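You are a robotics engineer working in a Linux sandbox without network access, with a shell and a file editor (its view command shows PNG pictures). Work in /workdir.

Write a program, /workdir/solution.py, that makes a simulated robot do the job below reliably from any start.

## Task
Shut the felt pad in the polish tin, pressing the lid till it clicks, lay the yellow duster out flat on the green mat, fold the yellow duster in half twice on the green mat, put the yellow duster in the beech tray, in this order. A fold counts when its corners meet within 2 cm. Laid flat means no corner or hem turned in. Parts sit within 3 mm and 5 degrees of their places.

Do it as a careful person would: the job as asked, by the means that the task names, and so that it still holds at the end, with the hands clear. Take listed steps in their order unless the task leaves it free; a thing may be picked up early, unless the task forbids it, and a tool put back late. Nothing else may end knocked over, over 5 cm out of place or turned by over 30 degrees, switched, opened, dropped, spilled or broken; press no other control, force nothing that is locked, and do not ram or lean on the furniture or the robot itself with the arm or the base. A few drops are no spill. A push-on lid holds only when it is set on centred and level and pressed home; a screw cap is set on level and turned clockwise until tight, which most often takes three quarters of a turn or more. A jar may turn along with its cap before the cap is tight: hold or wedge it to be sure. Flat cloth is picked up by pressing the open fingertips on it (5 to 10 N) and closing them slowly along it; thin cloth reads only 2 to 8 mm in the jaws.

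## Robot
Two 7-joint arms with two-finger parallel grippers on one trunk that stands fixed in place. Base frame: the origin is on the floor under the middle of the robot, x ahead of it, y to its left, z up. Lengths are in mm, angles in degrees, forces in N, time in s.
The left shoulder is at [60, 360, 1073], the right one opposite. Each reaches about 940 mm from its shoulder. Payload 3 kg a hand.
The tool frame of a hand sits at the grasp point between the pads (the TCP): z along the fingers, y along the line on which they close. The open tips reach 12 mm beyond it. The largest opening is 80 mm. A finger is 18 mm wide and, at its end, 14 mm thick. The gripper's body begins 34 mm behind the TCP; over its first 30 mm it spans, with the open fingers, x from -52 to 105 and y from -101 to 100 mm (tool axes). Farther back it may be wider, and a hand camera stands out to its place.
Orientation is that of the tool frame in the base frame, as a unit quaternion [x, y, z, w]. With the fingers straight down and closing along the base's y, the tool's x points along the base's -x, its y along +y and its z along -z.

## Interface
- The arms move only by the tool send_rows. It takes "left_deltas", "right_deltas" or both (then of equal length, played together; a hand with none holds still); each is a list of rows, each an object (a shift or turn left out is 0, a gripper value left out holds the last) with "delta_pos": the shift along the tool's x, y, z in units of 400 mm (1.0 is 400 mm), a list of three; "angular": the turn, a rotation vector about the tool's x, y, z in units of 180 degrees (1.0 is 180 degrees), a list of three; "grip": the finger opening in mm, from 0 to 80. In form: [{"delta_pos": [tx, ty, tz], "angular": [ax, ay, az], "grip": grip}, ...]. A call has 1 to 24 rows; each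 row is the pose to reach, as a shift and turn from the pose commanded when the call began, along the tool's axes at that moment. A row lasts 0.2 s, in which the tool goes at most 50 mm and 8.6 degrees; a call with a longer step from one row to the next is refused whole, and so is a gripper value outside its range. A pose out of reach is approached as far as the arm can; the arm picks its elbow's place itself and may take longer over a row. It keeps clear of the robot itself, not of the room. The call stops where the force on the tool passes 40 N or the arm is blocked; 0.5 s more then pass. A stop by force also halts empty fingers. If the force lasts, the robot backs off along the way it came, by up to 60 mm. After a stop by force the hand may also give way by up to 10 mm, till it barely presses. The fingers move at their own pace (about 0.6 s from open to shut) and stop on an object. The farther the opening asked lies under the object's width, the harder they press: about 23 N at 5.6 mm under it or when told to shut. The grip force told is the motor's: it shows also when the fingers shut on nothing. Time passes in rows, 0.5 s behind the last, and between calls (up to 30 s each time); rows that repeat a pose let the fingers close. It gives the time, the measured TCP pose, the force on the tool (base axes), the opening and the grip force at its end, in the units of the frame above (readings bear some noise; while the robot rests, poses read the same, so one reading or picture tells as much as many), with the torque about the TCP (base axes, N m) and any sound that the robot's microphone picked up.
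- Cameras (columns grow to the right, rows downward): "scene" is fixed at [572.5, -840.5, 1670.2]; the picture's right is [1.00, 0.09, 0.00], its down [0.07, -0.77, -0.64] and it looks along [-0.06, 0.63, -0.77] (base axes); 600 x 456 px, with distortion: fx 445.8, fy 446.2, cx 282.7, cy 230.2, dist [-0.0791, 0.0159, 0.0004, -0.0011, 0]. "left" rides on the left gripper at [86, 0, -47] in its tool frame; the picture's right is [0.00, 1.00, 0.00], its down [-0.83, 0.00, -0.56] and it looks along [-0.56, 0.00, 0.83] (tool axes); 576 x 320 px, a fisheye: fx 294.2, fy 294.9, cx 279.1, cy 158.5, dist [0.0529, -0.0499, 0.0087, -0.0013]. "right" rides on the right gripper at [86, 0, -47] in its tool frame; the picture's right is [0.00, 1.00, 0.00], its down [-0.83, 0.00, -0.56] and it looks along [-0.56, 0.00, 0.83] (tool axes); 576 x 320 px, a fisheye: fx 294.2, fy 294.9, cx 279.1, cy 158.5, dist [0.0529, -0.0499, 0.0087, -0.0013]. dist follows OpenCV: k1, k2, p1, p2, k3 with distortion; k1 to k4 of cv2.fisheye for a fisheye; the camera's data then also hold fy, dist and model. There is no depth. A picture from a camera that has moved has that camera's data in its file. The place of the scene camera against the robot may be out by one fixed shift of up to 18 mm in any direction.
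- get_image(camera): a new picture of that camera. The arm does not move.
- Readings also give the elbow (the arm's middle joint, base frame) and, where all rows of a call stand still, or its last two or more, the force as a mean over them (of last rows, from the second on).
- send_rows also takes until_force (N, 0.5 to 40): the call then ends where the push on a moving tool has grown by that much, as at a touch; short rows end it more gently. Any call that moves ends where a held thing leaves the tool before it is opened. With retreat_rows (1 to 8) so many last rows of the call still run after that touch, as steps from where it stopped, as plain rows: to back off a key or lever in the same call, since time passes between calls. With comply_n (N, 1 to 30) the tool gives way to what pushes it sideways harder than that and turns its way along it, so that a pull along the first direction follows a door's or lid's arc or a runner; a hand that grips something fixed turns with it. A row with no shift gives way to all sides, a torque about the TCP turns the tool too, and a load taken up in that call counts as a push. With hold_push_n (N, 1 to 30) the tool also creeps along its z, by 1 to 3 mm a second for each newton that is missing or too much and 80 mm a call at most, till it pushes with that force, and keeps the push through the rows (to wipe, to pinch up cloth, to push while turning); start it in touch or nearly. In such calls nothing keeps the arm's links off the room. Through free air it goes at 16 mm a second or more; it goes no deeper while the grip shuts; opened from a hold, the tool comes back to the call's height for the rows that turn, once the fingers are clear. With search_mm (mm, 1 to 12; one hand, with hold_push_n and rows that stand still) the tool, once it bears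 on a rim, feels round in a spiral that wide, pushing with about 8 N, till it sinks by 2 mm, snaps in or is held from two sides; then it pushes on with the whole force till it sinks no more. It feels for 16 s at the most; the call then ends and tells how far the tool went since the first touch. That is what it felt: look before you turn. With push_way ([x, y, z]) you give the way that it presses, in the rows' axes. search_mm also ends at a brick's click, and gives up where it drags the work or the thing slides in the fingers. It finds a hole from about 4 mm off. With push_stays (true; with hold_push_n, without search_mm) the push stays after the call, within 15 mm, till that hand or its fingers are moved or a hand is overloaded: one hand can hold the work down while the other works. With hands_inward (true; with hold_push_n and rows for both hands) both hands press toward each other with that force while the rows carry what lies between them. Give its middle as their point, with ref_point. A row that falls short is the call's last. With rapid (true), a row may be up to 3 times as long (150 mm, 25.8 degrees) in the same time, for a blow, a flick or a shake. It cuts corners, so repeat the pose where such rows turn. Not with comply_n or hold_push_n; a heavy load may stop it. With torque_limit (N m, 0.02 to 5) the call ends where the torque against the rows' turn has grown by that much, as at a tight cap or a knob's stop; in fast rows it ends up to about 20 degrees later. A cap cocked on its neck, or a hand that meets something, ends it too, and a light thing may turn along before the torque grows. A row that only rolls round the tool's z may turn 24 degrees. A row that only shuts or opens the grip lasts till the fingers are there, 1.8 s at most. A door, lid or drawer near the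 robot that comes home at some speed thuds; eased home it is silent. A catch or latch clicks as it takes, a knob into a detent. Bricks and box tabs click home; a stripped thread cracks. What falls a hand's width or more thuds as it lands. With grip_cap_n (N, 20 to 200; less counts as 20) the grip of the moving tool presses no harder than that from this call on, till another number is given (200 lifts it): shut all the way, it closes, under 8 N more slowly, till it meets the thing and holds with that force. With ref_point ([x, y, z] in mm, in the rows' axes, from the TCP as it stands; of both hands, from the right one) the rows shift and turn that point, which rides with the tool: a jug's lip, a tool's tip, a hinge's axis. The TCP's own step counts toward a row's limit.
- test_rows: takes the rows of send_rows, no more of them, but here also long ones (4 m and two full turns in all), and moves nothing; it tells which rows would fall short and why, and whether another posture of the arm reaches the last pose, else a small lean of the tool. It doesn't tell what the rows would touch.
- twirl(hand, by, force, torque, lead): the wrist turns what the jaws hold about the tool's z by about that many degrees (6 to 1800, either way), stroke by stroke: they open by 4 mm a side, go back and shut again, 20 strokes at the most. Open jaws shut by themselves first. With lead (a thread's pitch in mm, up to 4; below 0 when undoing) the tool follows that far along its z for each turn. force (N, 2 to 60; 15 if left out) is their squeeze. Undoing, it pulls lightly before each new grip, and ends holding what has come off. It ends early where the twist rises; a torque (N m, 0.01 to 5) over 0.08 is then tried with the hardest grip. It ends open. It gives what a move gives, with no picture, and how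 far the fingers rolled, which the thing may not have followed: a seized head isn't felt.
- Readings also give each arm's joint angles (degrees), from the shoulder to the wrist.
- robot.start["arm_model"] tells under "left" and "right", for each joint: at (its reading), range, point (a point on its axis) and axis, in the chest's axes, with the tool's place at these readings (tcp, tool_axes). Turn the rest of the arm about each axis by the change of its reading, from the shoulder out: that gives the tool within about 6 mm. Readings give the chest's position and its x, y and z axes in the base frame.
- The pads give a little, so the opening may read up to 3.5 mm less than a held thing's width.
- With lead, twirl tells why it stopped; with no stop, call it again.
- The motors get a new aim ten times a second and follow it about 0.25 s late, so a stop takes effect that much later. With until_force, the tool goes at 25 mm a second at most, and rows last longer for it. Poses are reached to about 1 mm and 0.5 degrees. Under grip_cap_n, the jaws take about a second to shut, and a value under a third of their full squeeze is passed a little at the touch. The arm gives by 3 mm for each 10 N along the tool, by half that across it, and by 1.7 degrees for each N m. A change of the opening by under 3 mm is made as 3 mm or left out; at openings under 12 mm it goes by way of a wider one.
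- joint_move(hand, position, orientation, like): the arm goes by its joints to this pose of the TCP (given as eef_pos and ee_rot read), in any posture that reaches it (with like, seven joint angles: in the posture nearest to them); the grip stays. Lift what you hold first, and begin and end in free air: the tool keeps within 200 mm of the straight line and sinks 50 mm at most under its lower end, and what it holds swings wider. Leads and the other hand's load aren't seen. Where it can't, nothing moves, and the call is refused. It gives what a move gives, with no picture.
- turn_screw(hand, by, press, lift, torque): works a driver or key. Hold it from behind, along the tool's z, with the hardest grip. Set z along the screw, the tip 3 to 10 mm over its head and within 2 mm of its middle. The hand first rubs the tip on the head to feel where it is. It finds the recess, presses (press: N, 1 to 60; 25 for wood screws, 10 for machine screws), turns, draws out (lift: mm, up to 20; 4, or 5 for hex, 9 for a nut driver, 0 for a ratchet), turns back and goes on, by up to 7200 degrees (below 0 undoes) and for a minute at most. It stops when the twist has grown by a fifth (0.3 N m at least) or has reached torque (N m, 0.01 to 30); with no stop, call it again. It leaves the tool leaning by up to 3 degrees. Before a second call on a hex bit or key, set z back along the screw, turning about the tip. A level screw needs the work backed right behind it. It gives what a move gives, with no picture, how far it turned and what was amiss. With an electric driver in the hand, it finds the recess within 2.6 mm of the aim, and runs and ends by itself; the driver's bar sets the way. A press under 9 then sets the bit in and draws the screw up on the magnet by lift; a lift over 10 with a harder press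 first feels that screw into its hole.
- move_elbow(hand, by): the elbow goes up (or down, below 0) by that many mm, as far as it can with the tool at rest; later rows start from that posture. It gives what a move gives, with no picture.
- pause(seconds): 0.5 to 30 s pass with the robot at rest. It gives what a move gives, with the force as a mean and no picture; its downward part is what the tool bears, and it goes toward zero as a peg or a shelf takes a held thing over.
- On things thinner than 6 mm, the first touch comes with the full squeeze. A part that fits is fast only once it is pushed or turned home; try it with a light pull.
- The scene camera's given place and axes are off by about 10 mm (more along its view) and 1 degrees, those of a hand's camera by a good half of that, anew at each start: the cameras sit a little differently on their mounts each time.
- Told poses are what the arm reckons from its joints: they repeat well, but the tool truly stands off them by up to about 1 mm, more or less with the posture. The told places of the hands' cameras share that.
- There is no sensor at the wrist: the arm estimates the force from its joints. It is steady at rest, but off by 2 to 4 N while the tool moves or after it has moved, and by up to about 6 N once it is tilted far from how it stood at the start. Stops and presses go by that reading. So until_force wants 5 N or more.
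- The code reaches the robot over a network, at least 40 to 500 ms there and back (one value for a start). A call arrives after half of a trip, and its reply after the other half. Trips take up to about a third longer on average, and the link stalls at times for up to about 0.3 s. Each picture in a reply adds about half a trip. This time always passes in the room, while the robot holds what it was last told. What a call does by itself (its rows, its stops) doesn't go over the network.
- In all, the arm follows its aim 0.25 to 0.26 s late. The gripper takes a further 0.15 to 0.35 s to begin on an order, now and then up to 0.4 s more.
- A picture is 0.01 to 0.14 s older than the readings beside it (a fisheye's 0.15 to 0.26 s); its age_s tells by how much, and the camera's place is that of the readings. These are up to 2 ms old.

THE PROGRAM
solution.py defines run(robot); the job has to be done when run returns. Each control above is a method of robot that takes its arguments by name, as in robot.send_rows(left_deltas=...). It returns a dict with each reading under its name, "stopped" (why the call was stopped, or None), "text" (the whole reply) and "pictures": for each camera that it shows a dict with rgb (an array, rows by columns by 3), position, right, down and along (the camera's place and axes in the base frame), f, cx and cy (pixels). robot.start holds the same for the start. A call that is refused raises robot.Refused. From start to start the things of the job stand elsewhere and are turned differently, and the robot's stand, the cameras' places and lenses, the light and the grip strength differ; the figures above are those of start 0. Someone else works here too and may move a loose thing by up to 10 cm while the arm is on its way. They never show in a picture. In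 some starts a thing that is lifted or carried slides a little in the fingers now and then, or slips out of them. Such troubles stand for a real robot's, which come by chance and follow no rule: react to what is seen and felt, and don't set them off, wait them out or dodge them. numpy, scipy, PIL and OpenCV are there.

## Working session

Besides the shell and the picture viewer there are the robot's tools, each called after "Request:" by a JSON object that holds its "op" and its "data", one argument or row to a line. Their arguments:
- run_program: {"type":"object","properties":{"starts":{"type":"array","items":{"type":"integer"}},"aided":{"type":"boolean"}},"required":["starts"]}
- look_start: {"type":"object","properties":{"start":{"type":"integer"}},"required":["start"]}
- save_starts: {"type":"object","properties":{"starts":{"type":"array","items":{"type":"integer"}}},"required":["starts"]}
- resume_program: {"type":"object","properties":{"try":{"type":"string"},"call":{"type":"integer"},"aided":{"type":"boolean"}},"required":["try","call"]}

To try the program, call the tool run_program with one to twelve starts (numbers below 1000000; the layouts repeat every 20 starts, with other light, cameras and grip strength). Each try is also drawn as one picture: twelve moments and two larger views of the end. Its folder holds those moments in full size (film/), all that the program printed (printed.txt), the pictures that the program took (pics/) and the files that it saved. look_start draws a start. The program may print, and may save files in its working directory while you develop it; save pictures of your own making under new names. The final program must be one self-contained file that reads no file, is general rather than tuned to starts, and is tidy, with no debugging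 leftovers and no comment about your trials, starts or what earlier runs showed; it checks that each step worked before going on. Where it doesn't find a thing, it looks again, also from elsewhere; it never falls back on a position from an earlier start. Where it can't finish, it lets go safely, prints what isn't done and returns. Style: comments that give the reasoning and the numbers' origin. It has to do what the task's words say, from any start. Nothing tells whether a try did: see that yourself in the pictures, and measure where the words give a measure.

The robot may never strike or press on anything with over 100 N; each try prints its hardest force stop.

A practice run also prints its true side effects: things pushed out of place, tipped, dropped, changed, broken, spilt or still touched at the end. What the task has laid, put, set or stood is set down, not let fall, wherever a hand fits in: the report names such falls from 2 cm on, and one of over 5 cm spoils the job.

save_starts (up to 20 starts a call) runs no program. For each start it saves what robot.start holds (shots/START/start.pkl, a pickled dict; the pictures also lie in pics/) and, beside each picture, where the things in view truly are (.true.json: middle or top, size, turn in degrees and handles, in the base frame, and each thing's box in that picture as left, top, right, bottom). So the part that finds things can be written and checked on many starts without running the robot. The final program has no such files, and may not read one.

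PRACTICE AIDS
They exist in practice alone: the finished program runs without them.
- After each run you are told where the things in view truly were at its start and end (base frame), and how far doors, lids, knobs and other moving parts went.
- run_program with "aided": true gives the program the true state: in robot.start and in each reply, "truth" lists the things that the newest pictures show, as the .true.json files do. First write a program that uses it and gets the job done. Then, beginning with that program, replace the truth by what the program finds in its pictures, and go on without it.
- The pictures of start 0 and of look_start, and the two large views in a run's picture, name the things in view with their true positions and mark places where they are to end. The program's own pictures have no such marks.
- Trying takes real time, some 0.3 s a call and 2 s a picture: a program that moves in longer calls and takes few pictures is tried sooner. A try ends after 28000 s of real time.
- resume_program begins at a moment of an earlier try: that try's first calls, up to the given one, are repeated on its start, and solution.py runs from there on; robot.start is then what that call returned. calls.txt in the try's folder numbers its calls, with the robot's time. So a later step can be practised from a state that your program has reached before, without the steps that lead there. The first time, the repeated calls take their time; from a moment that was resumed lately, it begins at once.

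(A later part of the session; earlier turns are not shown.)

```bash
cd /workdir; wc -l fin/*.py dev/*.py; cat fin/d_job.py
```

```text
   106 fin/a_head.py
   136 fin/b_robot.py
   306 fin/c_vision.py
   711 fin/d_job.py
   145 dev/base.py
    13 dev/cam.py
    29 dev/col.py
    27 dev/dls.py
    11 dev/dls2.py
    20 dev/drawlay.py
    20 dev/e1.py
    38 dev/e10.py
    51 dev/e11.py
    14 dev/e12.py
    51 dev/e13.py
     4 dev/e14.py
    25 dev/e15.py
    14 dev/e16.py
    27 dev/e17.py
    18 dev/e2.py
    18 dev/e3.py
    42 dev/e4.py
    35 dev/e5.py
    43 dev/e6.py
    72 dev/e7.py
   185 dev/e8.py
    40 dev/e9.py
     3 dev/ed.py
    30 dev/ik.py
    13 dev/layouts.py
    21 dev/ld.py
    12 dev/lib1.py
    87 dev/lib2.py
    88 dev/lib3.py
    14 dev/lib4.py
    56 dev/lib5.py
    22 dev/mont.py
    18 dev/mp.py
    15 dev/q.py
    18 dev/rep.py
    40 dev/shim.py
    16 dev/t1.py
    22 dev/t10.py
     9 dev/t11.py
     6 dev/t12.py
    16 dev/t13.py
    12 dev/t14.py
    14 dev/t15.py
    23 dev/t16.py
    14 dev/t17.py
    23 dev/t18.py
    14 dev/t2.py
    19 dev/t3.py
    22 dev/t4.py
    12 dev/t5.py
     9 dev/t6.py
    32 dev/t7.py
    48 dev/t8.py
    10 dev/t9.py
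    11 dev/top.py
    17 dev/tv.py
     1 dev/v.py
    30 dev/var.py
    33 dev/x1.py
    34 dev/x2.py
    17 dev/x3.py
    30 dev/x4.py
    12 dev/zs.py
  3144 total
# ---------------------------------------------------------------- planning

class Grasp(NamedTuple):
    """How a round thing is taken: height of the TCP above the bench, jaw opening before, grip force."""
    high: float
    opening: float
    force: float


# The pad is held by its upper edge so that it hangs into the tin while the tips stay above the rim.
# The lid is held with the tips 4 mm above its skirt's edge.
GRASPS = {'pad': Grasp(22.5, 56, 20), 'lid': Grasp(16, 74, 40), 'tin': Grasp(34, 74, 40)}
CARRY = BENCH + 78                 # a held pad passes 15 mm over the tin's rim, and has not far to fall


def plan_grasp(place, grasp, lean, others, tray, yaw_now, spare):
    """The reachable aim at a round thing that keeps fingers and palm clearest of its neighbours, or None."""
    fingers = [(x, side * (grasp.opening / 2 + y), TIP) for x in (-9, 9) for y in (0, FINGER) for side in (-1, 1)]
    palm = [(x, y, -34) for x in (-52, 0, 52, 105) for y in (-100, -50, 0, 50, 100)]
    choices = []
    for yaw in bearing(place - shoulder('right')) + np.arange(20, 201, 10):      # within the last joint's range
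        aim = Aim(place + (BENCH + grasp.high) * Z, yaw, pitch=lean)
        if spare_reach('right', aim) > spare:
            room = min(min([max(tray.gap(p), p[2] - BENCH - TRAY_HIGH)] +
                           [max(length(flat(p) - other) - LID_RADIUS, p[2] - BENCH - high) for other, high in others])
                       for p in aim.at + aim.turn().apply(fingers + palm))
            choices.append((abs(yaw - yaw_now) / 100 - min(room, 8), aim))
    return min(choices, key=lambda choice: choice[0], default=(None, None))[1]


def plan_tray_route(tray, limit, tin):
    """The shortest way to slide the tray wholly to the right of y = limit without meeting the tin, or None."""
    if tray.corners()[:, 1].max() < limit + 3:
        return []
    routes = []
    for angle in (tray.angle, tray.angle / 2, 0):
        for forward in range(-30, 201, 10):
            aside = Box(tray.centre + forward * X, angle, TRAY_SIDE, TRAY_SIDE)
            end = Box(aside.centre + (limit - aside.corners()[:, 1].max()) * Y, angle, TRAY_SIDE, TRAY_SIDE)
            for route in ([end], [aside, end]):
                gap = min(a.toward(b, share).gap(tin) - LID_RADIUS
                          for a, b in zip([tray] + route, route) for share in np.linspace(0.1, 1, 10))
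                cost = length(end.centre - tray.centre) + abs(forward) + abs(angle - tray.angle) + 30 * len(route)
                if gap > 8:
                    routes.append((cost + 20 * max(0, 20 - gap), route))
    return min(routes, key=lambda route: route[0], default=(None, None))[1]


def is_flat(outline, leeway):
    """With 3 mm of leeway the duster is taut and square. Even with 9 mm, a hem turned in by 15 mm or a corner
    by 25 mm shortens a side or a diagonal too much."""
    corners = corners_of(outline)
    sides = np.linalg.norm(corners - np.roll(corners, 1, axis=0), axis=1)
    diagonals = np.linalg.norm(corners[:2] - corners[2:], axis=1)
    return sides.min() > CLOTH - 4 - leeway and diagonals.min() > CLOTH * 2 ** 0.5 - 2 - leeway \
        and np.ptp(diagonals) < 5 + leeway and area(outline) > 0.95 * CLOTH ** 2


def upright(hand, at, turned=0.0, grip=None):
    """Fingers straight down and closing along x, with the camera on the outer side, away from the other hand."""
    return Aim(at, turned - 90 * SIDE[hand], grip=grip)


def other(hand):
    return HANDS[hand == 'left']


# ---------------------------------------------------------------- the job

ON_CLOTH = BENCH + TIP + 3         # TCP height at which upright fingertips just meet the cloth


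class Job:
    def __init__(self, robot):
        self.arms = Arms(robot)
        self.white, self.mount = {}, dict.fromkeys(HANDS, np.zeros(6))
        self.mat = self.edge = self.tray = self.lane = self.duster = None
        self.places = {}           # where the pad, the lid and the tin were last seen
        self.held = self.width = None      # the aim at which the round thing in the right hand was taken, and its reading
        self.tray_way_home, self.tin_home = [], None

    # ------------------------------------------------------------ looking

    def look(self, hand):
        shot = self.arms.shot(hand)
        if hand not in self.white:
            self.white[hand] = bench_white(shot['rgb'])
        return Picture(shot, self.white[hand], self.mount[hand])

    def view(self, hand, aim):
        """A picture from the aim, or from as near to it as the arm gets."""
        while spare_reach(hand, aim) < 20:
            aim = aim.shifted(10 * unit(shoulder(hand) - aim.at))
        self.stand_aside(other(hand), aim.at)
        self.arms.fly(hand, aim, 10)
        return self.look(hand)

    def stand_aside(self, hand, place):
        """Keep a hand out of the way, and out of the picture, of the other one when that goes to the place."""
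        if SIDE[hand] * (self.arms.pose(hand).at - place)[1] < 370:
            self.arms.fly(hand, Aim(np.array([480, place[1] + 400 * SIDE[hand], BENCH + 270]), -60 * SIDE[hand]), 20)

    def search(self, what, hand, aims, finder):
        """Look from one place after another until the finder has the thing."""
        for aim in aims:
            found = finder(self.view(hand, aim))
            if found is not None:
                return found
        raise Unfinished(f'{what} is nowhere to be seen')

    def overhead(self, place, yaw, pitch=20):
        """From 370 mm up and pitched by 20 degrees, a camera sees 195 mm to either side of the TCP past the fingers."""
        return [Aim(flat(place) + [dx, dy, BENCH + 370], yaw + turn, pitch=pitch, grip=80)
                for dx, dy, turn in ((0, 0, 0), (0, -70, 0), (0, 70, 0), (-70, 0, -np.sign(yaw) * 60), (70, 0, 0))]

    def survey(self):
        """Find the mat, calibrate both cameras on it, and find the bench's near edge."""
        for shift in (0, 100 * Y, -100 * X - 100 * Y):
            self.arms.move({hand: Aim(np.array([560, 280 * SIDE[hand], BENCH + 390]) + shift, 0, pitch=30, grip=80)
                            for hand in HANDS}, within=20)
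            pictures = [(hand, self.look(hand)) for hand in HANDS]
            mat = find_mat([picture for _, picture in pictures], 550 * X, 450)
            if mat is None:
                continue
            for hand in HANDS:
                for forward, high, yaw, pitch in ((0, 300, 80, 20), (170, 160, 0, 20), (-130, 160, 0, 20),
                                                  (-150, 150, -90, 10), (0, 370, -90, 20)):
                    aim = Aim(mat.centre + [forward, 0, BENCH + high], yaw * SIDE[hand], pitch=pitch)
                    pictures.append((hand, self.view(hand, aim)))
            mount, self.mat, miss = calibrate(pictures, mat)
            self.edge = find_bench_edge([picture for _, picture in pictures], self.mat)
            if miss < 0.6 and self.edge is not None:
                self.mount = mount
                return
        raise Unfinished('the mat and the edge of the bench could not be made out')

    def see_tray(self):
        near = self.tray.centre if self.tray else self.mat.centre + [-50, -280, 0]
        self.tray = self.search('the tray', 'right', self.overhead(near, 0), lambda picture: find_tray(picture, near))
        return self.tray

    def see_board(self):
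        near = self.mat.centre + [40, 240, 0]
        return self.search('the board', 'left', self.overhead(near, -90), lambda picture: find_board(picture, near))

    def see_duster(self, near, high=2.0):
        """The whole outline of the duster, seen by whichever hand gets above it."""
        for _ in range(4):
            # Near the trunk the arms are cramped, and the pictures are wide enough along x.
            spot = np.array([max(near[0], self.mat.centre[0] - 60), near[1], 0])
            hand = 'left' if spare_reach('left', self.overhead(spot, -90)[0]) > 25 else 'right'

            def finder(picture):
                outline = find_duster(picture, near, high)
                return None if outline is None else (outline, picture)
            outline, picture = self.search('the duster', hand, self.overhead(spot, -90 * SIDE[hand]), finder)
            near = Box.around(outline).centre
            if picture.in_plain_view(near + (outline - near) * 1.04 + (BENCH + high) * Z):
                break
        self.duster = near
        return outline

    # ------------------------------------------------------------ the tin

    def seek(self, name):
        """Find a round thing anywhere on the right part of the bench."""
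        aims = [Aim(self.mat.centre + [dx, dy, BENCH + 340], yaw, pitch=10)
                for dx, dy, yaw in ((110, -320, 0), (150, -330, 90), (150, -150, 45), (-30, -300, 0))]
        self.places[name.split()[-1]] = self.search(
            f'the {name}', 'right', aims, lambda picture: find_round(picture, name, self.mat.centre + [150, -300, 0], 340))

    def grasp_at(self, key, place, grasp, lean, spare=12):
        others = [(spot, SHUT_HIGH if name == 'tin' else PAD_HIGH) for name, spot in self.places.items() if name != key]
        return plan_grasp(place, grasp, lean, others, self.tray, self.arms.pose('right').yaw, spare)

    def travel(self, aim):
        """To a place among the small things, at a height that clears them all."""
        self.arms.rise('right', CARRY)
        self.arms.move({'right': aim._replace(at=flat(aim.at) + CARRY * Z)}, step=30)

    def close_look(self, aim):
        """From 40 mm behind the place, it shows in the middle of the picture and clear of what the hand holds."""
        self.travel(aim.shifted(40 * heading(aim.yaw)))
        return self.look('right')

    def approach(self, name, grasp, target=None):
        """The aim at a round thing, once a close look finds it where it was last seen. It may get moved meanwhile.

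        Far things need the hand to lean outward, and what is taken with a lean is level only at that lean."""
        key = name.split()[-1]
        for _ in range(6):
            leans = [self.held.pitch] if self.held else (0, 10, 20, 30)
            plans = (self.grasp_at(key, self.places[key], grasp, lean) for lean in leans
                     if target is None or self.grasp_at(key, target, grasp, lean))
            aim = next(filter(None, plans), None)
            if aim is None:
                raise Unfinished(f'the {name} is out of reach')
            found = find_round(self.close_look(aim), name, self.places[key], 120)
            if found is None:
                self.seek(name)
                continue
            moved, self.places[key] = length(found - self.places[key]), found
            if moved < 6:
                return aim._replace(at=found + aim.at[2] * Z)
        raise Unfinished(f'the {name} does not stay in one place')

    def take(self, name, target):
        """Take hold of a round thing, in a way that also reaches the target."""
        grasp = GRASPS[name.split()[-1]]
        self.arms.grip(['right'], grasp.opening)
        aim = self.approach(name, grasp, target)
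        self.travel(aim)
        self.arms.move({'right': aim.shifted(32 * Z)}, within=0.8)
        if self.arms.feel({'right': aim}, 10):
            raise Unfinished(f'a finger landed on the {name}')
        self.arms.grip(['right'], 0, grasp.force)
        if abs(self.arms.opening('right') + 1.5 - 2 * ROUND[name].radius) > 5:      # the pads give a little
            raise Unfinished(f'the {name} is not in the jaws')
        self.held, self.width = aim, self.arms.opening('right')

    def holds(self):
        return self.held is not None and self.arms.opening('right') > self.width - 4

    def bring(self, name, aim):
        """Carry what is held to above the aim, and make sure that it has not slipped out."""
        self.travel(aim)
        if not self.holds():
            raise Unfinished(f'the {name} slipped from the hand')

    def release(self):
        self.held = None
        self.arms.grip(['right'], min(80, self.arms.opening('right') + 16))
        self.arms.rise('right', CARRY)

    def set_down(self, aim):
        self.travel(aim)
        self.arms.move({'right': aim.shifted(20 * Z)})
        self.arms.feel({'right': aim.shifted(-2 * Z)})
        self.release()

    def free_right_hand(self):
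        """What is still held goes back to where it was taken."""
        if self.holds():
            self.set_down(self.held)
        else:
            self.release()

    def draw_closer(self, key):
        """A thing at the very end of the arm's reach is gripped by its near half, leaning steeply, and slid nearer."""
        place, grasp = self.places[key], Grasp(19, GRASPS[key].opening + 6, 20)      # the tips' lowest edge 4 mm over the bench
        out = unit(place - shoulder('right'))
        aim = next(filter(None, (self.grasp_at(key, place - short * out, grasp, 44, -3) for short in range(0, 17, 2))), None)
        if aim is None:
            raise Unfinished(f'the {key} is out of reach')
        self.arms.grip(['right'], grasp.opening)
        self.travel(aim)
        self.arms.feel({'right': aim}, 10)
        self.arms.grip(['right'], 0, grasp.force)
        self.arms.move({'right': aim.shifted(-45 * out)}, step=10)
        self.places[key] = place - 45 * out
        self.release()

    def start_over(self):
        self.free_right_hand()
        for key, place in self.places.items():
            if self.grasp_at(key, place, GRASPS['lid'], 30) is None:
                self.draw_closer(key)

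    def persist(self, step, tidy, tries=4):
        """Try a step again after what went wrong has been tidied up."""
        for attempt in range(tries):
< truncated lines 342-541 >
... # One layer that is doubled reads like two, but the missed one then still lies at the edge, in view of
            # the lifted hands. Four layers, held by one hand, hang across that view.
            if layers > 2 or all(self.look(hand).shows('yellow', plane([self.edge + 12, y], 12, BENCH + 3, 2.0)).mean() < 0.15
                                 for hand, y in ys.items()):
                return True
            self.arms.move(*lifting[::-1], step=12, within=5)
        self.arms.play([stage(9, 11, opening) for opening in np.linspace(13, 68, 11)])
        self.arms.move(stage(-20, 11), step=6, within=10)
        self.arms.move(stage(-20, 50), stage(45, 90), stage(110, 130, roll=0), within=10)
        return False

    def turn_duster(self, hand, outline, turn, goal, high):
        """Turn the folded duster anticlockwise where it has most room, then slide it to the goal."""
        box = Box.around(outline, -turn)
        pivot = np.array([box.centre[0], self.lane[1] - 8, 0])
        ahead = turn - 90                      # a half turn is shared between both ends of the wrist's range
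        start = upright(hand, box.centre + (ON_CLOTH + high - 3) * Z, box.angle + ahead, 80 if box.long > 200 else 60)
        self.slide(hand, start, start._replace(at=pivot), upright(hand, pivot, ahead), upright(hand, goal, ahead))
        return self.see_duster(goal, high)

    def take_hems(self, hand, outline, y, asides, leans, overhang, high):
        """Draw the folded duster over the bench's near edge and hook it, so far `aside` of its middle with each hand.

        Returns its outline, the hands' y, and how far it jutted out."""
        def ends(outline):
            box = Box.around(outline)
            rim = outline - box.centre
            line = (rim @ box.along)[abs(rim @ box.across - max(asides.values())) < 8]
            return box, line.min(), line.max()

        _, near, far = ends(outline)
        span, slides = far - near, 0
        for _ in range(10):
            # A hem that droops looks shorter from above than it is; the far end then tells the truth.
            box, near, far = ends(outline)
            jut = self.edge - box.centre[0] - min(near, far - span)
            # Slack in the cloth swallows small slides, so each further one has more leeway.
            if abs(jut - overhang) < 2 + slides and abs(box.centre[1] - y) < 15 and abs(box.angle) < 2 + slides / 2:
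                ys = {name: box.centre[1] + aside for name, aside in asides.items()}
                if self.hook(ys, leans, 2 if span > 0.75 * CLOTH else 4):
                    return outline, ys, jut
                overhang, slides = min(overhang + 3, 22), 0
            else:
                # Pulled by its leading part, the cloth stays taut and its layers together.
                lead = np.sign(jut - overhang) * max(0, box.long / 2 - 95)
                start = upright(hand, box.centre + lead * box.along + (ON_CLOTH + high - 3) * Z, box.angle, 80 if box.long > 200 else 60)
                self.duster, slides = np.array([box.centre[0] + jut - overhang, y, 0]), slides + 1
                self.slide(hand, start, upright(hand, self.duster + lead * X))
            outline = self.see_duster(self.duster, high)
        raise Unfinished('all layers of the duster could not be hooked')

    # ------------------------------------------------------------ the duster

    def fetch_duster(self):
        """The duster lies in a Z-shaped pleat along the board. Drag it onto the mat and turn it across the lane."""
        board = self.see_board()
        strip = Box.around(self.see_duster(board.centre + 50 * Y, BOARD_HIGH + 2))
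        # Both fingertips, 47 mm from the TCP, are to bear on the board, and on the pleat where it has three layers.
        spots = [(abs(along) + 3 * abs(across - 12), strip.centre + along * strip.along + across * strip.across)
                 for along in range(-110, 111, 5) for across in range(-15, 21, 5)]
        spots = [(cost + 20 * max(0, 10 + max(board.gap(spot + end * strip.along) for end in (-47, 47))), spot) for cost, spot in spots]
        spot = min(spots, key=lambda choice: choice[0])[1]
        self.land({'left': upright('left', spot + (ON_CLOTH + BOARD_HIGH + 1) * Z, strip.angle, 80)})
        brink = upright('left', spot - (BOARD[1] / 2 + 22 + (spot - board.centre) @ board.across) * board.across, board.angle)
        self.press(['left'], 5, {'left': brink})
        self.arms.move({'left': brink.shifted((ON_CLOTH + 2) * Z)}, step=5, within=5)
        self.press(['left'], 5, {'left': brink.shifted(-60 * board.across)})
        self.press(['left'], 5, {'left': upright('left', self.lane + [(spot - strip.centre) @ strip.along, -30, 0])})
        self.arms.lift(['left'], 60)
        strip = Box.around(self.see_duster(self.lane, 6))
        if self.mat.gap(strip.centre) > -60:
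            raise Unfinished('the duster did not come off the board')
        self.push_board()

        # The pleat's upper hem faces left. A quarter turn makes it face away from the robot, with the lower
        # hem, which runs 9.5 degrees off the outline, square to the lane at the mat's near side.
        goal = self.lane - 140 * X
        for attempt in range(3):
            if attempt and length(strip.centre - goal) < 10 and abs(strip.angle + 99.5) < 3:
                break
            halfway = [] if attempt else [upright('left', self.lane, (strip.angle - 99.5) / 2).shifted(-12 * X)]
            self.slide('left', upright('left', strip.centre + 12 * strip.across + (ON_CLOTH + 1) * Z, strip.angle, 80),
                       *halfway, upright('left', goal + 12 * X, -99.5))
            strip = Box.around(self.see_duster(goal, 6), -100)
        return strip

    def lay_flat(self):
        strip = self.fetch_duster()
        # Places on the pleat are measured from the end of its lower hem, along that hem and across it.
        origin = strip.centre - 125 * strip.along - 51 * strip.across
        along, across = heading(strip.angle + 9.5), heading(strip.angle + 99.5)
        ends = {'left': (np.array([-8, 36]), np.array([27, 275])), 'right': (np.array([232, 24]), np.array([268, 270]))}

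        def stage(share, high, grip=0):
            places = {hand: start + (end - start) * share for hand, (start, end) in ends.items()}
            return {hand: upright(hand, origin + s * along + t * across + (ON_CLOTH + high) * Z, bearing(across), grip)
                    for hand, (s, t) in places.items()}

        # Pinch the top layer 30 mm inside both ends of its hem, and carry that hem over in an arc.
        if not any(self.pinch(stage(0, 1, 38)) for _ in range(3)):
            raise Unfinished('the top layer of the duster could not be pinched')
        self.arms.move(stage(0.12, 75), stage(0.5, 115), stage(0.85, 80), stage(1.04, 30), step=30, within=10)
        self.arms.move(stage(1, 10), step=8, within=8)
        self.press(HANDS, 6, grips=(0,) * 6 + (46, 46))          # opening under pressure spreads the pinched ridges
        self.arms.lift(HANDS, 50)
        self.smooth()

    def smooth(self):
        """Shut fingertips draw opposite corners to their places on the mat, one diagonal after the other.

        They aim 4 mm too far, and slip by that once the diagonal is taut."""
        square = Box(self.lane, 0, CLOTH + 6, CLOTH + 6).corners()
        for stroke in range(12):
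            outline = self.see_duster(self.lane)
            corners = corners_of(outline)
            if is_flat(outline, np.clip(stroke, 3, 9)) and max(map(self.mat.gap, corners)) < -2:
                return
            ends = {'left': 3, 'right': 1} if stroke % 2 else {'left': 2, 'right': 0}
            way = unit(corners[ends['left']] - corners[ends['right']])
            aims = {hand: upright(hand, corners[end] - 32 * SIDE[hand] * way + ON_CLOTH * Z, grip=0) for hand, end in ends.items()}
            self.land(aims)
            self.press(HANDS, 5, {hand: aims[hand].shifted(square[end] - corners[end]) for hand, end in ends.items()}, step=4)
            self.arms.lift(HANDS, 60)
        raise Unfinished('the duster does not lie flat')

    def fold_once(self):
        """Lifted by its middle line the duster hangs in two equal halves. Laid down in a drag, they stay so."""
        for _ in range(3):
            corners = corners_of(self.see_duster(self.lane))
            # The half that ends on top comes out 8 mm longer unless the pinch is 4 mm beyond the middle.
            middles = {'left': corners[2:].mean(axis=0) + 4 * X, 'right': corners[:2].mean(axis=0) + 4 * X}
            way = unit(middles['left'] - middles['right'])
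            if self.pinch({hand: upright(hand, middle - 22 * SIDE[hand] * way + (ON_CLOTH - 1) * Z, bearing(way) - 90, 44)
                           for hand, middle in middles.items()}):
                break
        else:
            raise Unfinished('the middle of the duster could not be pinched')
        half = length(middles['left'] - middles['right']) / 2 - 22

        def stage(x, high, grip=0):
            return {hand: upright(hand, self.lane + [x, half * SIDE[hand], BENCH + high], grip=grip) for hand in HANDS}

        far = next(x for x in range(175, 0, -5) if all(spare_reach(*item) > 8 for item in stage(x, 175).items()))
        self.arms.move(stage((corners.mean(axis=0) - self.lane)[0], 190), stage(far, 175), step=25, within=10)
        if min(map(self.arms.opening, HANDS)) < 0.8:
            raise Unfinished('the duster slipped from a hand')
        self.arms.move(stage(80, 132), stage(-45, 35), stage(-75, 20), step=20, within=10)
        self.arms.move(stage(-80, 22, 30), stage(-85, 30, 30), stage(-90, 70, 30), step=10, within=10)

    def fold_twice(self):
        """Turn the half-folded duster end on to the robot, hook both layers of its near end and carry them over."""
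        outline = self.see_duster(self.lane, 4)
        box = Box.around(outline)
        if abs(box.long - CLOTH / 2) > 22 or abs(box.wide - CLOTH) > 25:
            raise Unfinished('the first fold is not even')
        # A wrist gets stuck within 230 mm of its shoulder, so work as near the robot's middle as lane and mat allow.
        # The wrists lean apart by 20 degrees for the hands to fit side by side; the more cramped one leans less.
        y = np.clip(0, self.lane[1] - 25, min(self.lane[1] + 85, self.mat.centre[1] + 115))
        shift = np.clip(y / 10, -4, 4)
        leans = {'left': 12 - shift, 'right': 8.4 + shift}
        outline = self.turn_duster('left', outline, 90, np.array([box.centre[0], y, 0]), 4)
        outline, ys, jut = self.take_hems('left', outline, y, {'left': 58, 'right': -47}, leans, 14, 4)
        _, far_folded, far_open, _ = corners_of(outline)
        far = (far_open[0] + far_folded[0]) / 2
        skew = far_open[1] - 12 - ys['left']           # the left hand holds 12 mm inside the loose corners

        def stage(x, high, roll, grip=0):
            return {hand: upright(hand, np.array([x, y + 2.5 * SIDE[hand] + skew, BENCH + high]), grip=grip)
                    ._replace(roll=roll * SIDE[hand], pitch=-leans[hand]) for hand, y in ys.items()}

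        # The hems lead and end in the jaws' depth, 30 mm beyond the TCP; the fingers roll over with them.
        end = far - 16 - jut
        self.arms.move(stage(far - 160, 120, 0), stage(far - 90, 100, -10),
                       stage(end - 8, 55, -20), stage(end, 30, -20), step=20, within=2)
        self.arms.move(stage(end + 7, 32, -20, 20), stage(end + 22, 45, -20, 30), stage(end + 35, 90, -15, 30), step=10, within=10)
        self.duster = np.array([far - 75, y, 0])

    def see_packet(self, high):
        outline = self.see_duster(self.duster, high)
        box = Box.around(outline)
        if max(abs(box.long - CLOTH / 2), abs(box.wide - CLOTH / 2)) > 28:
            raise Unfinished('the duster does not lie in even quarters')
        return outline

    def put_in_tray(self):
        """Hook the packet by its four hems, so that the corners cannot part, and lay it into the tray in a drag."""
        outline = self.see_packet(6)
        tray = self.see_tray()
        y = np.clip(-30, self.lane[1] - 90, self.lane[1] + 75)
        outline = self.turn_duster('right', outline, 180, np.array([self.edge + 130, y, 0]), 6)
        y = self.take_hems('right', outline, y, {'right': 0}, {'right': 0}, 18, 6)[1]['right']

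        def stage(way, high, roll=0, grip=0):
            """`way` runs from the tray's middle toward its right wall."""
            at = tray.centre - way * tray.across + (BENCH + high) * Z
            return {'right': Aim(at, tray.angle + 180, -roll, grip=grip)}

        hanging = upright('right', np.array([self.edge + 105, y, BENCH + 210]))
        self.arms.move({'right': hanging.shifted(-10 * X - 50 * Z)}, {'right': hanging},
                       {'right': hanging._replace(yaw=tray.angle + 180)}, stage(-95, 210), step=20, within=10)
        if self.arms.opening('right') < 1:
            raise Unfinished('the duster slipped from the hand')
        self.arms.move(stage(-95, 162), stage(-60, 140), stage(-10, 95, 10), stage(38, 50, 20), stage(63, 30, 20), step=12, within=10)
        self.arms.move(stage(68, 34, 20, 24), stage(78, 50, 20, 34), stage(83, 90, 10, 34), step=10, within=10)
        self.duster = tray.centre
        if max(map(tray.gap, corners_of(self.see_packet(TRAY_FLOOR + 6)))) > -TRAY_WALL + 3:
            raise Unfinished('the duster does not lie within the tray')

    # ------------------------------------------------------------ ending

    def let_go(self):
        """Set down what is held, cloth included, and clear the hands."""
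        if self.held:
            self.free_right_hand()
        holding = [hand for hand in HANDS if 0.8 < self.arms.opening(hand) < 10]
        if holding:
            self.arms.move({hand: self.arms.pose(hand).shifted(-max(0, self.arms.pose(hand).at[2] - BENCH - 45) * Z)
                            for hand in holding}, step=15, within=20)
        self.arms.grip(HANDS, 40)
        for hand in HANDS:
            self.arms.rise(hand, BENCH + 140)


def run(robot):
    job = Job(robot)
    steps = [('find the mat', job.survey), ('put the pad in the tin', job.put_pad_in_tin), ('shut the tin', job.shut_tin),
             ('clear the mat', job.make_room), ('lay the duster flat', job.lay_flat), ('fold it once', job.fold_once),
             ('fold it again', job.fold_twice), ('put it in the tray', job.put_in_tray),
             ('put back what was moved aside', job.put_back)]
    for index, (_, step) in enumerate(steps):
        try:
            step()
        except (Unfinished, robot.Refused) as trouble:
            print(f'Stopped: {trouble}. Not done: ' + ', '.join(name for name, _ in steps[index:]) + '.')
            try:
                job.let_go()
                job.put_back()
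            except (Unfinished, robot.Refused) as trouble:
                print(f'Could not tidy up: {trouble}.')
            return
    print('Done.')
```

```bash
cd /workdir; cat dev/var.py; cat dev/shim.py; cat dev/q.py; cat dev/ld.py
```

```text
def _pad(self): self.see_tray(); self.seek('empty tin')
Job.put_pad_in_tin = _pad
Job.shut_tin = Job.put_back = lambda self: None
PATHS = {'old': [(-95, 162, 0), (-60, 140, 0), (-10, 95, 10), (38, 50, 20), (63, 30, 20)],
         'new': [(-95, 162, 0), (-45, 138, 0), (10, 105, 10), (42, 75, 20), (42, 30, 20), (50, 30, 20)]}
VARS = [(0, 'new'), (25, 'old'), (25, 'new'), (42, 'new')]
def _exp(self):
    t = [t for t in SPY.start['truth'] if t['name'] == 'polish tin'][0]['centre']; k0 = int(t[0] // 20)
    outline = self.see_packet(6)
    y = np.clip(-20, self.lane[1] - 90, self.lane[1] + 85)
    outline = self.turn_duster('right', outline, 180, np.array([self.edge + 130, y, 0]), 6)
    for cycle in range(6):
        aside, path = VARS[(k0 + cycle) % 4]
        yy = self.take_hems('right', outline, y, {'right': -aside}, {'right': 0}, 18, 6)[1]['right']
        log('CYCLE', aside, path)
        def stage(way, high, roll=0, grip=0):
            return {'right': upright('right', np.array([self.edge + 140 - way, yy + 0.3 * aside, BENCH + high - 6]), grip=grip)._replace(roll=-roll)}
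        self.arms.move(stage(45, 166), stage(35, 216), stage(-95, 210), step=20, within=10)
        P = PATHS[path]
        self.arms.move(*[stage(*p) for p in P[:4 if path == 'new' else 3]], step=12, within=10)
        self.look('right')
        self.arms.move(*[stage(*p) for p in P[4 if path == 'new' else 3:]], step=12, within=10)
        e = P[-1][0]
        self.arms.move(stage(e + 5, 34, 20, 24), stage(e + 15, 50, 20, 34), stage(e + 20, 90, 10, 34), step=10, within=10)
        self.duster = np.array([self.edge + 140, y, 0])
        outline = self.see_duster(self.duster, 6)
        c = np.array(SPY.truth['yellow duster']['own_corners'])
        if np.ptp(c[:, :2], axis=0).max() > 45: return
Job.put_in_tray = _exp

# ---- development shim: records pictures, truth and calls
import pickle, builtins, sys, traceback
_LOG = open('log.txt', 'w')
def log(*a): builtins.print(*a, file=_LOG, flush=True)
np.set_printoptions(precision=1, suppress=True, linewidth=170)
def _where():
    fs = [f for f in traceback.extract_stack()[:-2] if f.filename.endswith('solution.py') or 'solution' in f.filename]
    return [f.name for f in fs if f.name not in ('run', '_run', 'shot', 'look', 'play', 'move', 'feel', 'grip', 'lift', 'call', '<module>', 'attempt', 'persist', 'view', 'search', 'step', 'finder', '<lambda>', '<listcomp>', '<dictcomp>', '<genexpr>', '_move', '_play', '_survey')]
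class Spy:
    def __init__(s, r): s.r, s.start, s.Refused, s.n, s.k, s.truth = r, r.start, r.Refused, 0, 0, {}; s.note(r.start)
    def note(s, out):
        for t in out.get('truth') or []: s.truth[t['name'] + ('T' if 'top' in t else '')] = t
    def __getattr__(s, name):
        def call(**kw):
            out = getattr(s.r, name)(**kw); s.k += 1; s.note(out); w = _where()
            if name == 'get_image':
                s.n += 1; tag = '-'.join(w[-2:]) or 'x'
                pickle.dump((out['pictures'][kw['camera']], out.get('truth')), open(f'p{s.n:02d}_{tag}.pkl', 'wb'))
                d = s.truth.get('yellow duster')
                try: pickle.dump({k: (('Box', v.__dict__) if isinstance(v, Box) else v) for k, v in JOB.__dict__.items() if k in ('white', 'mount', 'mat', 'edge', 'tray', 'lane', 'duster', 'places')}, open(f's{s.n:02d}.pk', 'wb'))
                except Exception as e: log('nostate', e)
                log(f'#{s.k} PIC p{s.n:02d}_{tag}', kw['camera'], d and (np.int_(d['own_corners']).tolist(), d['lies_open'], d['top_z']))
            elif name == 'send_rows':
                hs = [h for h in HANDS if h + '_deltas' in kw]
                log(f"#{s.k} t={out['time']} {'/'.join(w[-2:])} n={len(kw[hs[0] + '_deltas'])}", {k: v for k, v in kw.items() if 'deltas' not in k} or '',
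                    *[f"{h[0]} {out[h + '_eef_pos']} F{np.int_(np.round(out[h + '_contact_force'])).tolist()} o{out[h + '_opening']}" + (f" q{np.int_(out[h + '_joint angles']).tolist()}" if {'hook', 'fold_twice'} & set(w[-2:]) else '') for h in hs],
                    out['stopped'] or '', out.get('heard') or '', [l[:150] for l in out['text'].split('\n') if 'reach' in l or 'short' in l] or '')
            elif name == 'joint_move': log(f"#{s.k} joint_move", kw['hand'], np.int_(out[kw['hand'] + '_joint angles']).tolist())
            return out
        return call
_init = Job.__init__
def _keep(self, robot):
    global JOB
    JOB = self; _init(self, robot)
Job.__init__ = _keep
_run = run
def run(robot):
    global SPY
    SPY = Spy(robot); _run(SPY)
"""python dev/q.py RUN : corners after fold 2 and later, relative to the base corners' mean"""
import sys,glob,re,os,numpy as np
for run in sys.argv[1:]:
  for d in sorted(glob.glob(f'/workdir/runs/{run}_start*'),key=lambda d:int(d.split('start')[-1])):
    L=open(d+'/log.txt').read().split('\n') if os.path.exists(d+'/log.txt') else []
    last=None
    for l in L:
        if 'VARIANT' in l: print('   ',l)
        m=re.match(r'#(\d+) PIC (p\d+)_(\S+) \w+ \((\[\[.*\]\]), ([\d.]+), ([\d.]+)\)',l)
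        if m and 'see_duster' in m.group(3):
            c=np.array(eval(m.group(4)),float); t=m.group(3).split('-')[0]; o=float(m.group(5))
            if t=='take_hems' and o>.42: last=c
            if t in('see_packet','put_in_tray') or (t=='take_hems' and o<=.42):
                if last is not None: print(d.split('start')[-1].ljust(4),'pre ',np.int_(last[:,:2]).tolist()); last=None
                print(d.split('start')[-1].ljust(4),m.group(2),t[:6],np.int_(np.round(c[:,:2]-c[2:,:2].mean(0))).tolist(),'Q%.0f'%max(np.linalg.norm((c[i]-c[j])[:2]) for i in range(4) for j in range(i)),'z',np.int_(c[:,2]-740).tolist(),'top',float(m.group(6))-740)
import sys, pickle, glob, numpy as np, cv2, time
exec(open('/workdir/fin/a_head.py').read()); exec(open('/workdir/fin/c_vision.py').read())
np.set_printoptions(precision=1,suppress=True,linewidth=170)
def load(run,s,tag,k=-1):
    fs=sorted(glob.glob(f'/workdir/runs/{run}_start{s}/p[0-9]*_{tag}.pkl'))
    if not fs: return None,None
    p,tr=pickle.load(open(fs[k],'rb'))
    return p,{t['name']+('T' if 'top' in t else ''):t for t in (tr or [])}
def loadn(run,s,n):
    f=glob.glob(f'/workdir/runs/{run}_start{s}/p{n:02d}_*.pkl')[0]
    p,tr=pickle.load(open(f,'rb'))
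    return p,{t['name']+('T' if 'top' in t else ''):t for t in (tr or [])}
def state(run,s,n): return pickle.load(open(f'/workdir/runs/{run}_start{s}/s{n:02d}.pk','rb'))
def picn(run,s,n):
    p,tr=loadn(run,s,n); st=state(run,s,n); k=[l for l in open(f'/workdir/runs/{run}_start{s}/log.txt') if f'PIC p{n:02d}_' in l][0].split()[3]
    return Picture(p,st['white'].get(k,bench_white(p['rgb'])),st['mount'][k]),tr
def sheet(ims,cols,scale=1):
    from PIL import Image
    ims=[cv2.resize(np.uint8(np.nan_to_num(i).clip(0,255)),None,fx=scale,fy=scale,interpolation=cv2.INTER_AREA) for i in ims]
    ims+= [np.zeros_like(ims[0])]*(-len(ims)%cols)
    Image.fromarray(np.vstack([np.hstack(ims[i:i+cols]) for i in range(0,len(ims),cols)])).save('/workdir/viz/a.png')
```

```bash
cd /workdir; sed -n 335,545p fin/d_job.py
```

```text
        """By its left wall, without lifting it."""
        def on_wall(tray, high=23):
            return Aim(tray.centre + (TRAY_SIDE - TRAY_WALL) / 2 * tray.across + (BENCH + high) * Z, tray.angle)

        def step():
            tray = self.see_tray()
            self.arms.move({'right': on_wall(tray, 100)._replace(grip=26)}, {'right': on_wall(tray, 45)}, within=1.5)
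            if self.arms.feel({'right': on_wall(tray)}, 10):
                raise Unfinished('a finger landed on the tray')
            self.arms.grip(['right'], 0)
            if self.arms.opening('right') < 3:
                raise Unfinished("the tray's wall is not in the jaws")
            self.arms.move(*({'right': on_wall(stop)} for stop in route), step=20, turn=4)
            self.tray = route[-1]
            self.release()
            if length(self.see_tray().centre - route[-1].centre) > 12:
                raise Unfinished('the tray did not follow the hand')
        self.persist(step, self.release, 3)

    def make_room(self):
        """Board and tray overlap the mat. Choose a lane for the duster between them and clear its right side.

        The duster sweeps 175 mm to either side of the lane. Within these bounds of the lane it lies wholly
        on the mat, and the board need never be pushed by more than the 5 cm that are allowed."""
        board = self.see_board()
        self.lane = self.mat.centre + np.clip(board.corners()[:, 1].min() - self.mat.centre[1] - 175, -30, 15) * Y
        tray, tin = self.see_tray(), self.places['tin']
        swept = Box(self.lane, 0, 350, 330)
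        spots = [tin] + [tin + far * heading(way) for far in range(20, 201, 20) for way in (-90, -45, 0)]
        for spot in spots:
            clear = swept.gap(spot) > LID_RADIUS and (spot is tin or (
                tray.gap(spot) > 60 and self.grasp_at('tin', spot, GRASPS['tin'], 0) and spot[1] > self.mat.centre[1] - 460))
            route = plan_tray_route(tray, self.lane[1] - 190, spot) if clear else None
            if route is not None:
                break
        else:
            raise Unfinished('there is no room for the duster')
        if spot is not tin:
            self.tin_home = tin
            self.carry_tin(spot)
        if route:
            self.tray_way_home = route[-2::-1] + [tray]
            self.slide_tray(route)

    def put_back(self):
        if self.tray_way_home:
            route, self.tray_way_home = self.tray_way_home, []
            self.slide_tray(route)
        if self.tin_home is not None:
            place, self.tin_home = self.tin_home, None
            self.carry_tin(place)

    def push_board(self):
        """Nudge the board's nearer end out of the lane with shut fingers. It mostly turns, so its middle moves little."""
        board = self.see_board()
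        need = self.lane[1] + 175 - board.corners()[:, 1].min()
        if need > 5:
            along = -np.sign(board.angle) * (140 if abs(board.angle) > 8 else 60)
            spot = board.centre - BOARD[1] / 2 * board.across + along * board.along + (BENCH + TIP + 7) * Z
            start = Aim(spot - 30 * board.across, board.angle - 180, pitch=20, grip=0)     # leaning, to reach a far end
            # The corner moves a sixth more than the spot that is pushed.
            end = start._replace(at=spot + (0.85 * need - FINGER) * board.across)
            self.arms.move({'left': start.shifted(90 * Z)}, {'left': start})
            self.arms.move({'left': end}, step=10)
            self.arms.move({'left': end.shifted(-10 * board.across)}, {'left': end.shifted(100 * Z - 10 * board.across)})

    # ------------------------------------------------------------ handling cloth

    def make_way(self, aims):
        for hand in set(HANDS) - set(aims):
            self.stand_aside(hand, aims[other(hand)].at)

    def land(self, aims):
        """Set the fingertips on the cloth."""
        self.make_way(aims)
        self.arms.move({hand: aim.shifted(110 * Z) for hand, aim in aims.items()},
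                       {hand: aim.shifted(30 * Z) for hand, aim in aims.items()}, within=2)
        self.arms.move(aims, step=10, within=5)

    def press(self, hands, force, *stages, step=25.0, grips=(None,) * 3):
        """Press with that force: first on the spot, through the given openings, then along the level stages."""
        poses = {hand: self.arms.pose(hand) for hand in hands}
        rows = [{hand: pose._replace(grip=grip) for hand, pose in poses.items()} for grip in grips]
        level = [{hand: aim._replace(at=flat(aim.at) + poses[hand].at[2] * Z) for hand, aim in stage.items()} for stage in stages]
        if level:
            rows += self.arms.rows(level, step, 7.5)
        self.arms.play(rows[:24], hold_push_n=force)
        if len(rows) > 24:
            self.press(hands, force, stages[-1], step=step, grips=(None,))

    def slide(self, hand, start, *ends):
        """Two fingertips pressed on the cloth drag it along, and turn it, without creasing it."""
        self.land({hand: start})
        for end in ends:
            self.press([hand], 5, {hand: end})
        self.arms.lift([hand], 60)

    def pinch(self, aims):
        """Gather a ridge under each hand. Returns whether both hold cloth; if not, they leave it."""
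        self.land(aims)
        self.press(aims, 7, grips=(None, None, None, 0))
        self.arms.play([{hand: self.arms.pose(hand).shifted(2 * Z)._replace(grip=0) for hand in aims}] * 2)
        if min(map(self.arms.opening, aims)) > 1:
            return True
        self.press(aims, 6, grips=(None, max(aim.grip for aim in aims.values()), None))
        self.arms.lift(aims, 60)
        return False

    def hook(self, ys, leans, layers):
        """Lift all layers by their hems, which jut out over the bench's edge; a pinch from above gets the top one only.

        The fingers lean by 20 degrees toward the bench, as far as the arms go so near the trunk. The outer
        one dips under the overhang, comes up along the edge, and stays put while the inner one shuts on it.
        Returns whether all layers came along; if not, the hems are laid back."""
        def stage(x, z, opening=68, grip=None, roll=20):
            """The outer fingertip x inside the edge and z above the bench."""
            aims = {}
            for hand, y in ys.items():
                aim = upright(hand, np.array([self.edge + x, y, BENCH + z]))._replace(roll=roll * SIDE[hand], pitch=-leans[hand])
                aims[hand] = aim.shifted(aim.turn().apply([0, SIDE[hand] * opening / 2, -TIP])) \
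                    ._replace(grip=opening if grip is None else grip)
            return aims

        ready = {hand: upright(hand, np.array([self.edge + 125, y + 40 * SIDE[hand], BENCH + 220])) for hand, y in ys.items()}
        self.make_way(ready)
        for hand, aim in ready.items():
            self.arms.fly(hand, aim, 20)
            self.arms.swing(hand, aim)
        self.arms.move(stage(45, 70))
        self.arms.move(stage(-29, 25), stage(-29, -12), step=20, within=1)
        self.arms.move(stage(-3.5, -12), step=4, within=5)
        self.arms.move(stage(3, 4), stage(9, 11), step=3, within=5)
        self.arms.play([stage(9, 11, opening) for opening in np.linspace(68, 13, 11)] + [stage(9, 11, 4, 0)] * 3, grip_cap_n=40)
        lifting = [stage(9, 11, 4, 0), stage(28, 48, 4, 0), stage(92, 100, 4, 0, 10)]
        if min(map(self.arms.opening, ys)) > 0.9 * layers:         # a layer reads a little over 1 mm
            self.arms.move(*lifting, step=12, within=10)
            # One layer that is doubled reads like two, but the missed one then still lies at the edge, in view of
            # the lifted hands. Four layers, held by one hand, hang across that view.
            if layers > 2 or all(self.look(hand).shows('yellow', plane([self.edge + 12, y], 12, BENCH + 3, 2.0)).mean() < 0.15
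                                 for hand, y in ys.items()):
                return True
            self.arms.move(*lifting[::-1], step=12, within=5)
        self.arms.play([stage(9, 11, opening) for opening in np.linspace(13, 68, 11)])
        self.arms.move(stage(-20, 11), step=6, within=10)
        self.arms.move(stage(-20, 50), stage(45, 90), stage(110, 130, roll=0), within=10)
        return False

    def turn_duster(self, hand, outline, turn, goal, high):
        """Turn the folded duster anticlockwise where it has most room, then slide it to the goal."""
        box = Box.around(outline, -turn)
        pivot = np.array([box.centre[0], self.lane[1] - 8, 0])
        ahead = turn - 90                      # a half turn is shared between both ends of the wrist's range
        start = upright(hand, box.centre + (ON_CLOTH + high - 3) * Z, box.angle + ahead, 80 if box.long > 200 else 60)
        self.slide(hand, start, start._replace(at=pivot), upright(hand, pivot, ahead), upright(hand, goal, ahead))
        return self.see_duster(goal, high)

    def take_hems(self, hand, outline, y, asides, leans, overhang, high):
        """Draw the folded duster over the bench's near edge and hook it, so far `aside` of its middle with each hand.

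        Returns its outline, the hands' y, and how far it jutted out."""
        def ends(outline):
            box = Box.around(outline)
            rim = outline - box.centre
            line = (rim @ box.along)[abs(rim @ box.across - max(asides.values())) < 8]
            return box, line.min(), line.max()

        _, near, far = ends(outline)
        span, slides = far - near, 0
        for _ in range(10):
            # A hem that droops looks shorter from above than it is; the far end then tells the truth.
            box, near, far = ends(outline)
            jut = self.edge - box.centre[0] - min(near, far - span)
            # Slack in the cloth swallows small slides, so each further one has more leeway.
            if abs(jut - overhang) < 2 + slides and abs(box.centre[1] - y) < 15 and abs(box.angle) < 2 + slides / 2:
                ys = {name: box.centre[1] + aside for name, aside in asides.items()}
                if self.hook(ys, leans, 2 if span > 0.75 * CLOTH else 4):
                    return outline, ys, jut
                overhang, slides = min(overhang + 3, 22), 0
            else:
                # Pulled by its leading part, the cloth stays taut and its layers together.
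                lead = np.sign(jut - overhang) * max(0, box.long / 2 - 95)
                start = upright(hand, box.centre + lead * box.along + (ON_CLOTH + high - 3) * Z, box.angle, 80 if box.long > 200 else 60)
                self.duster, slides = np.array([box.centre[0] + jut - overhang, y, 0]), slides + 1
                self.slide(hand, start, upright(hand, self.duster + lead * X))
            outline = self.see_duster(self.duster, high)
        raise Unfinished('all layers of the duster could not be hooked')

    # ------------------------------------------------------------ the duster

    def fetch_duster(self):
        """The duster lies in a Z-shaped pleat along the board. Drag it onto the mat and turn it across the lane."""
        board = self.see_board()
        strip = Box.around(self.see_duster(board.centre + 50 * Y, BOARD_HIGH + 2))
        # Both fingertips, 47 mm from the TCP, are to bear on the board, and on the pleat where it has three layers.
        spots = [(abs(along) + 3 * abs(across - 12), strip.centre + along * strip.along + across * strip.across)
                 for along in range(-110, 111, 5) for across in range(-15, 21, 5)]
        spots = [(cost + 20 * max(0, 10 + max(board.gap(spot + end * strip.along) for end in (-47, 47))), spot) for cost, spot in spots]
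        spot = min(spots, key=lambda choice: choice[0])[1]
        self.land({'left': upright('left', spot + (ON_CLOTH + BOARD_HIGH + 1) * Z, strip.angle, 80)})
        brink = upright('left', spot - (BOARD[1] / 2 + 22 + (spot - board.centre) @ board.across) * board.across, board.angle)
        self.press(['left'], 5, {'left': brink})
        self.arms.move({'left': brink.shifted((ON_CLOTH + 2) * Z)}, step=5, within=5)
        self.press(['left'], 5, {'left': brink.shifted(-60 * board.across)})
        self.press(['left'], 5, {'left': upright('left', self.lane + [(spot - strip.centre) @ strip.along, -30, 0])})
        self.arms.lift(['left'], 60)
        strip = Box.around(self.see_duster(self.lane, 6))
        if self.mat.gap(strip.centre) > -60:
            raise Unfinished('the duster did not come off the board')
        self.push_board()

        # The pleat's upper hem faces left. A quarter turn makes it face away from the robot, with the lower
```

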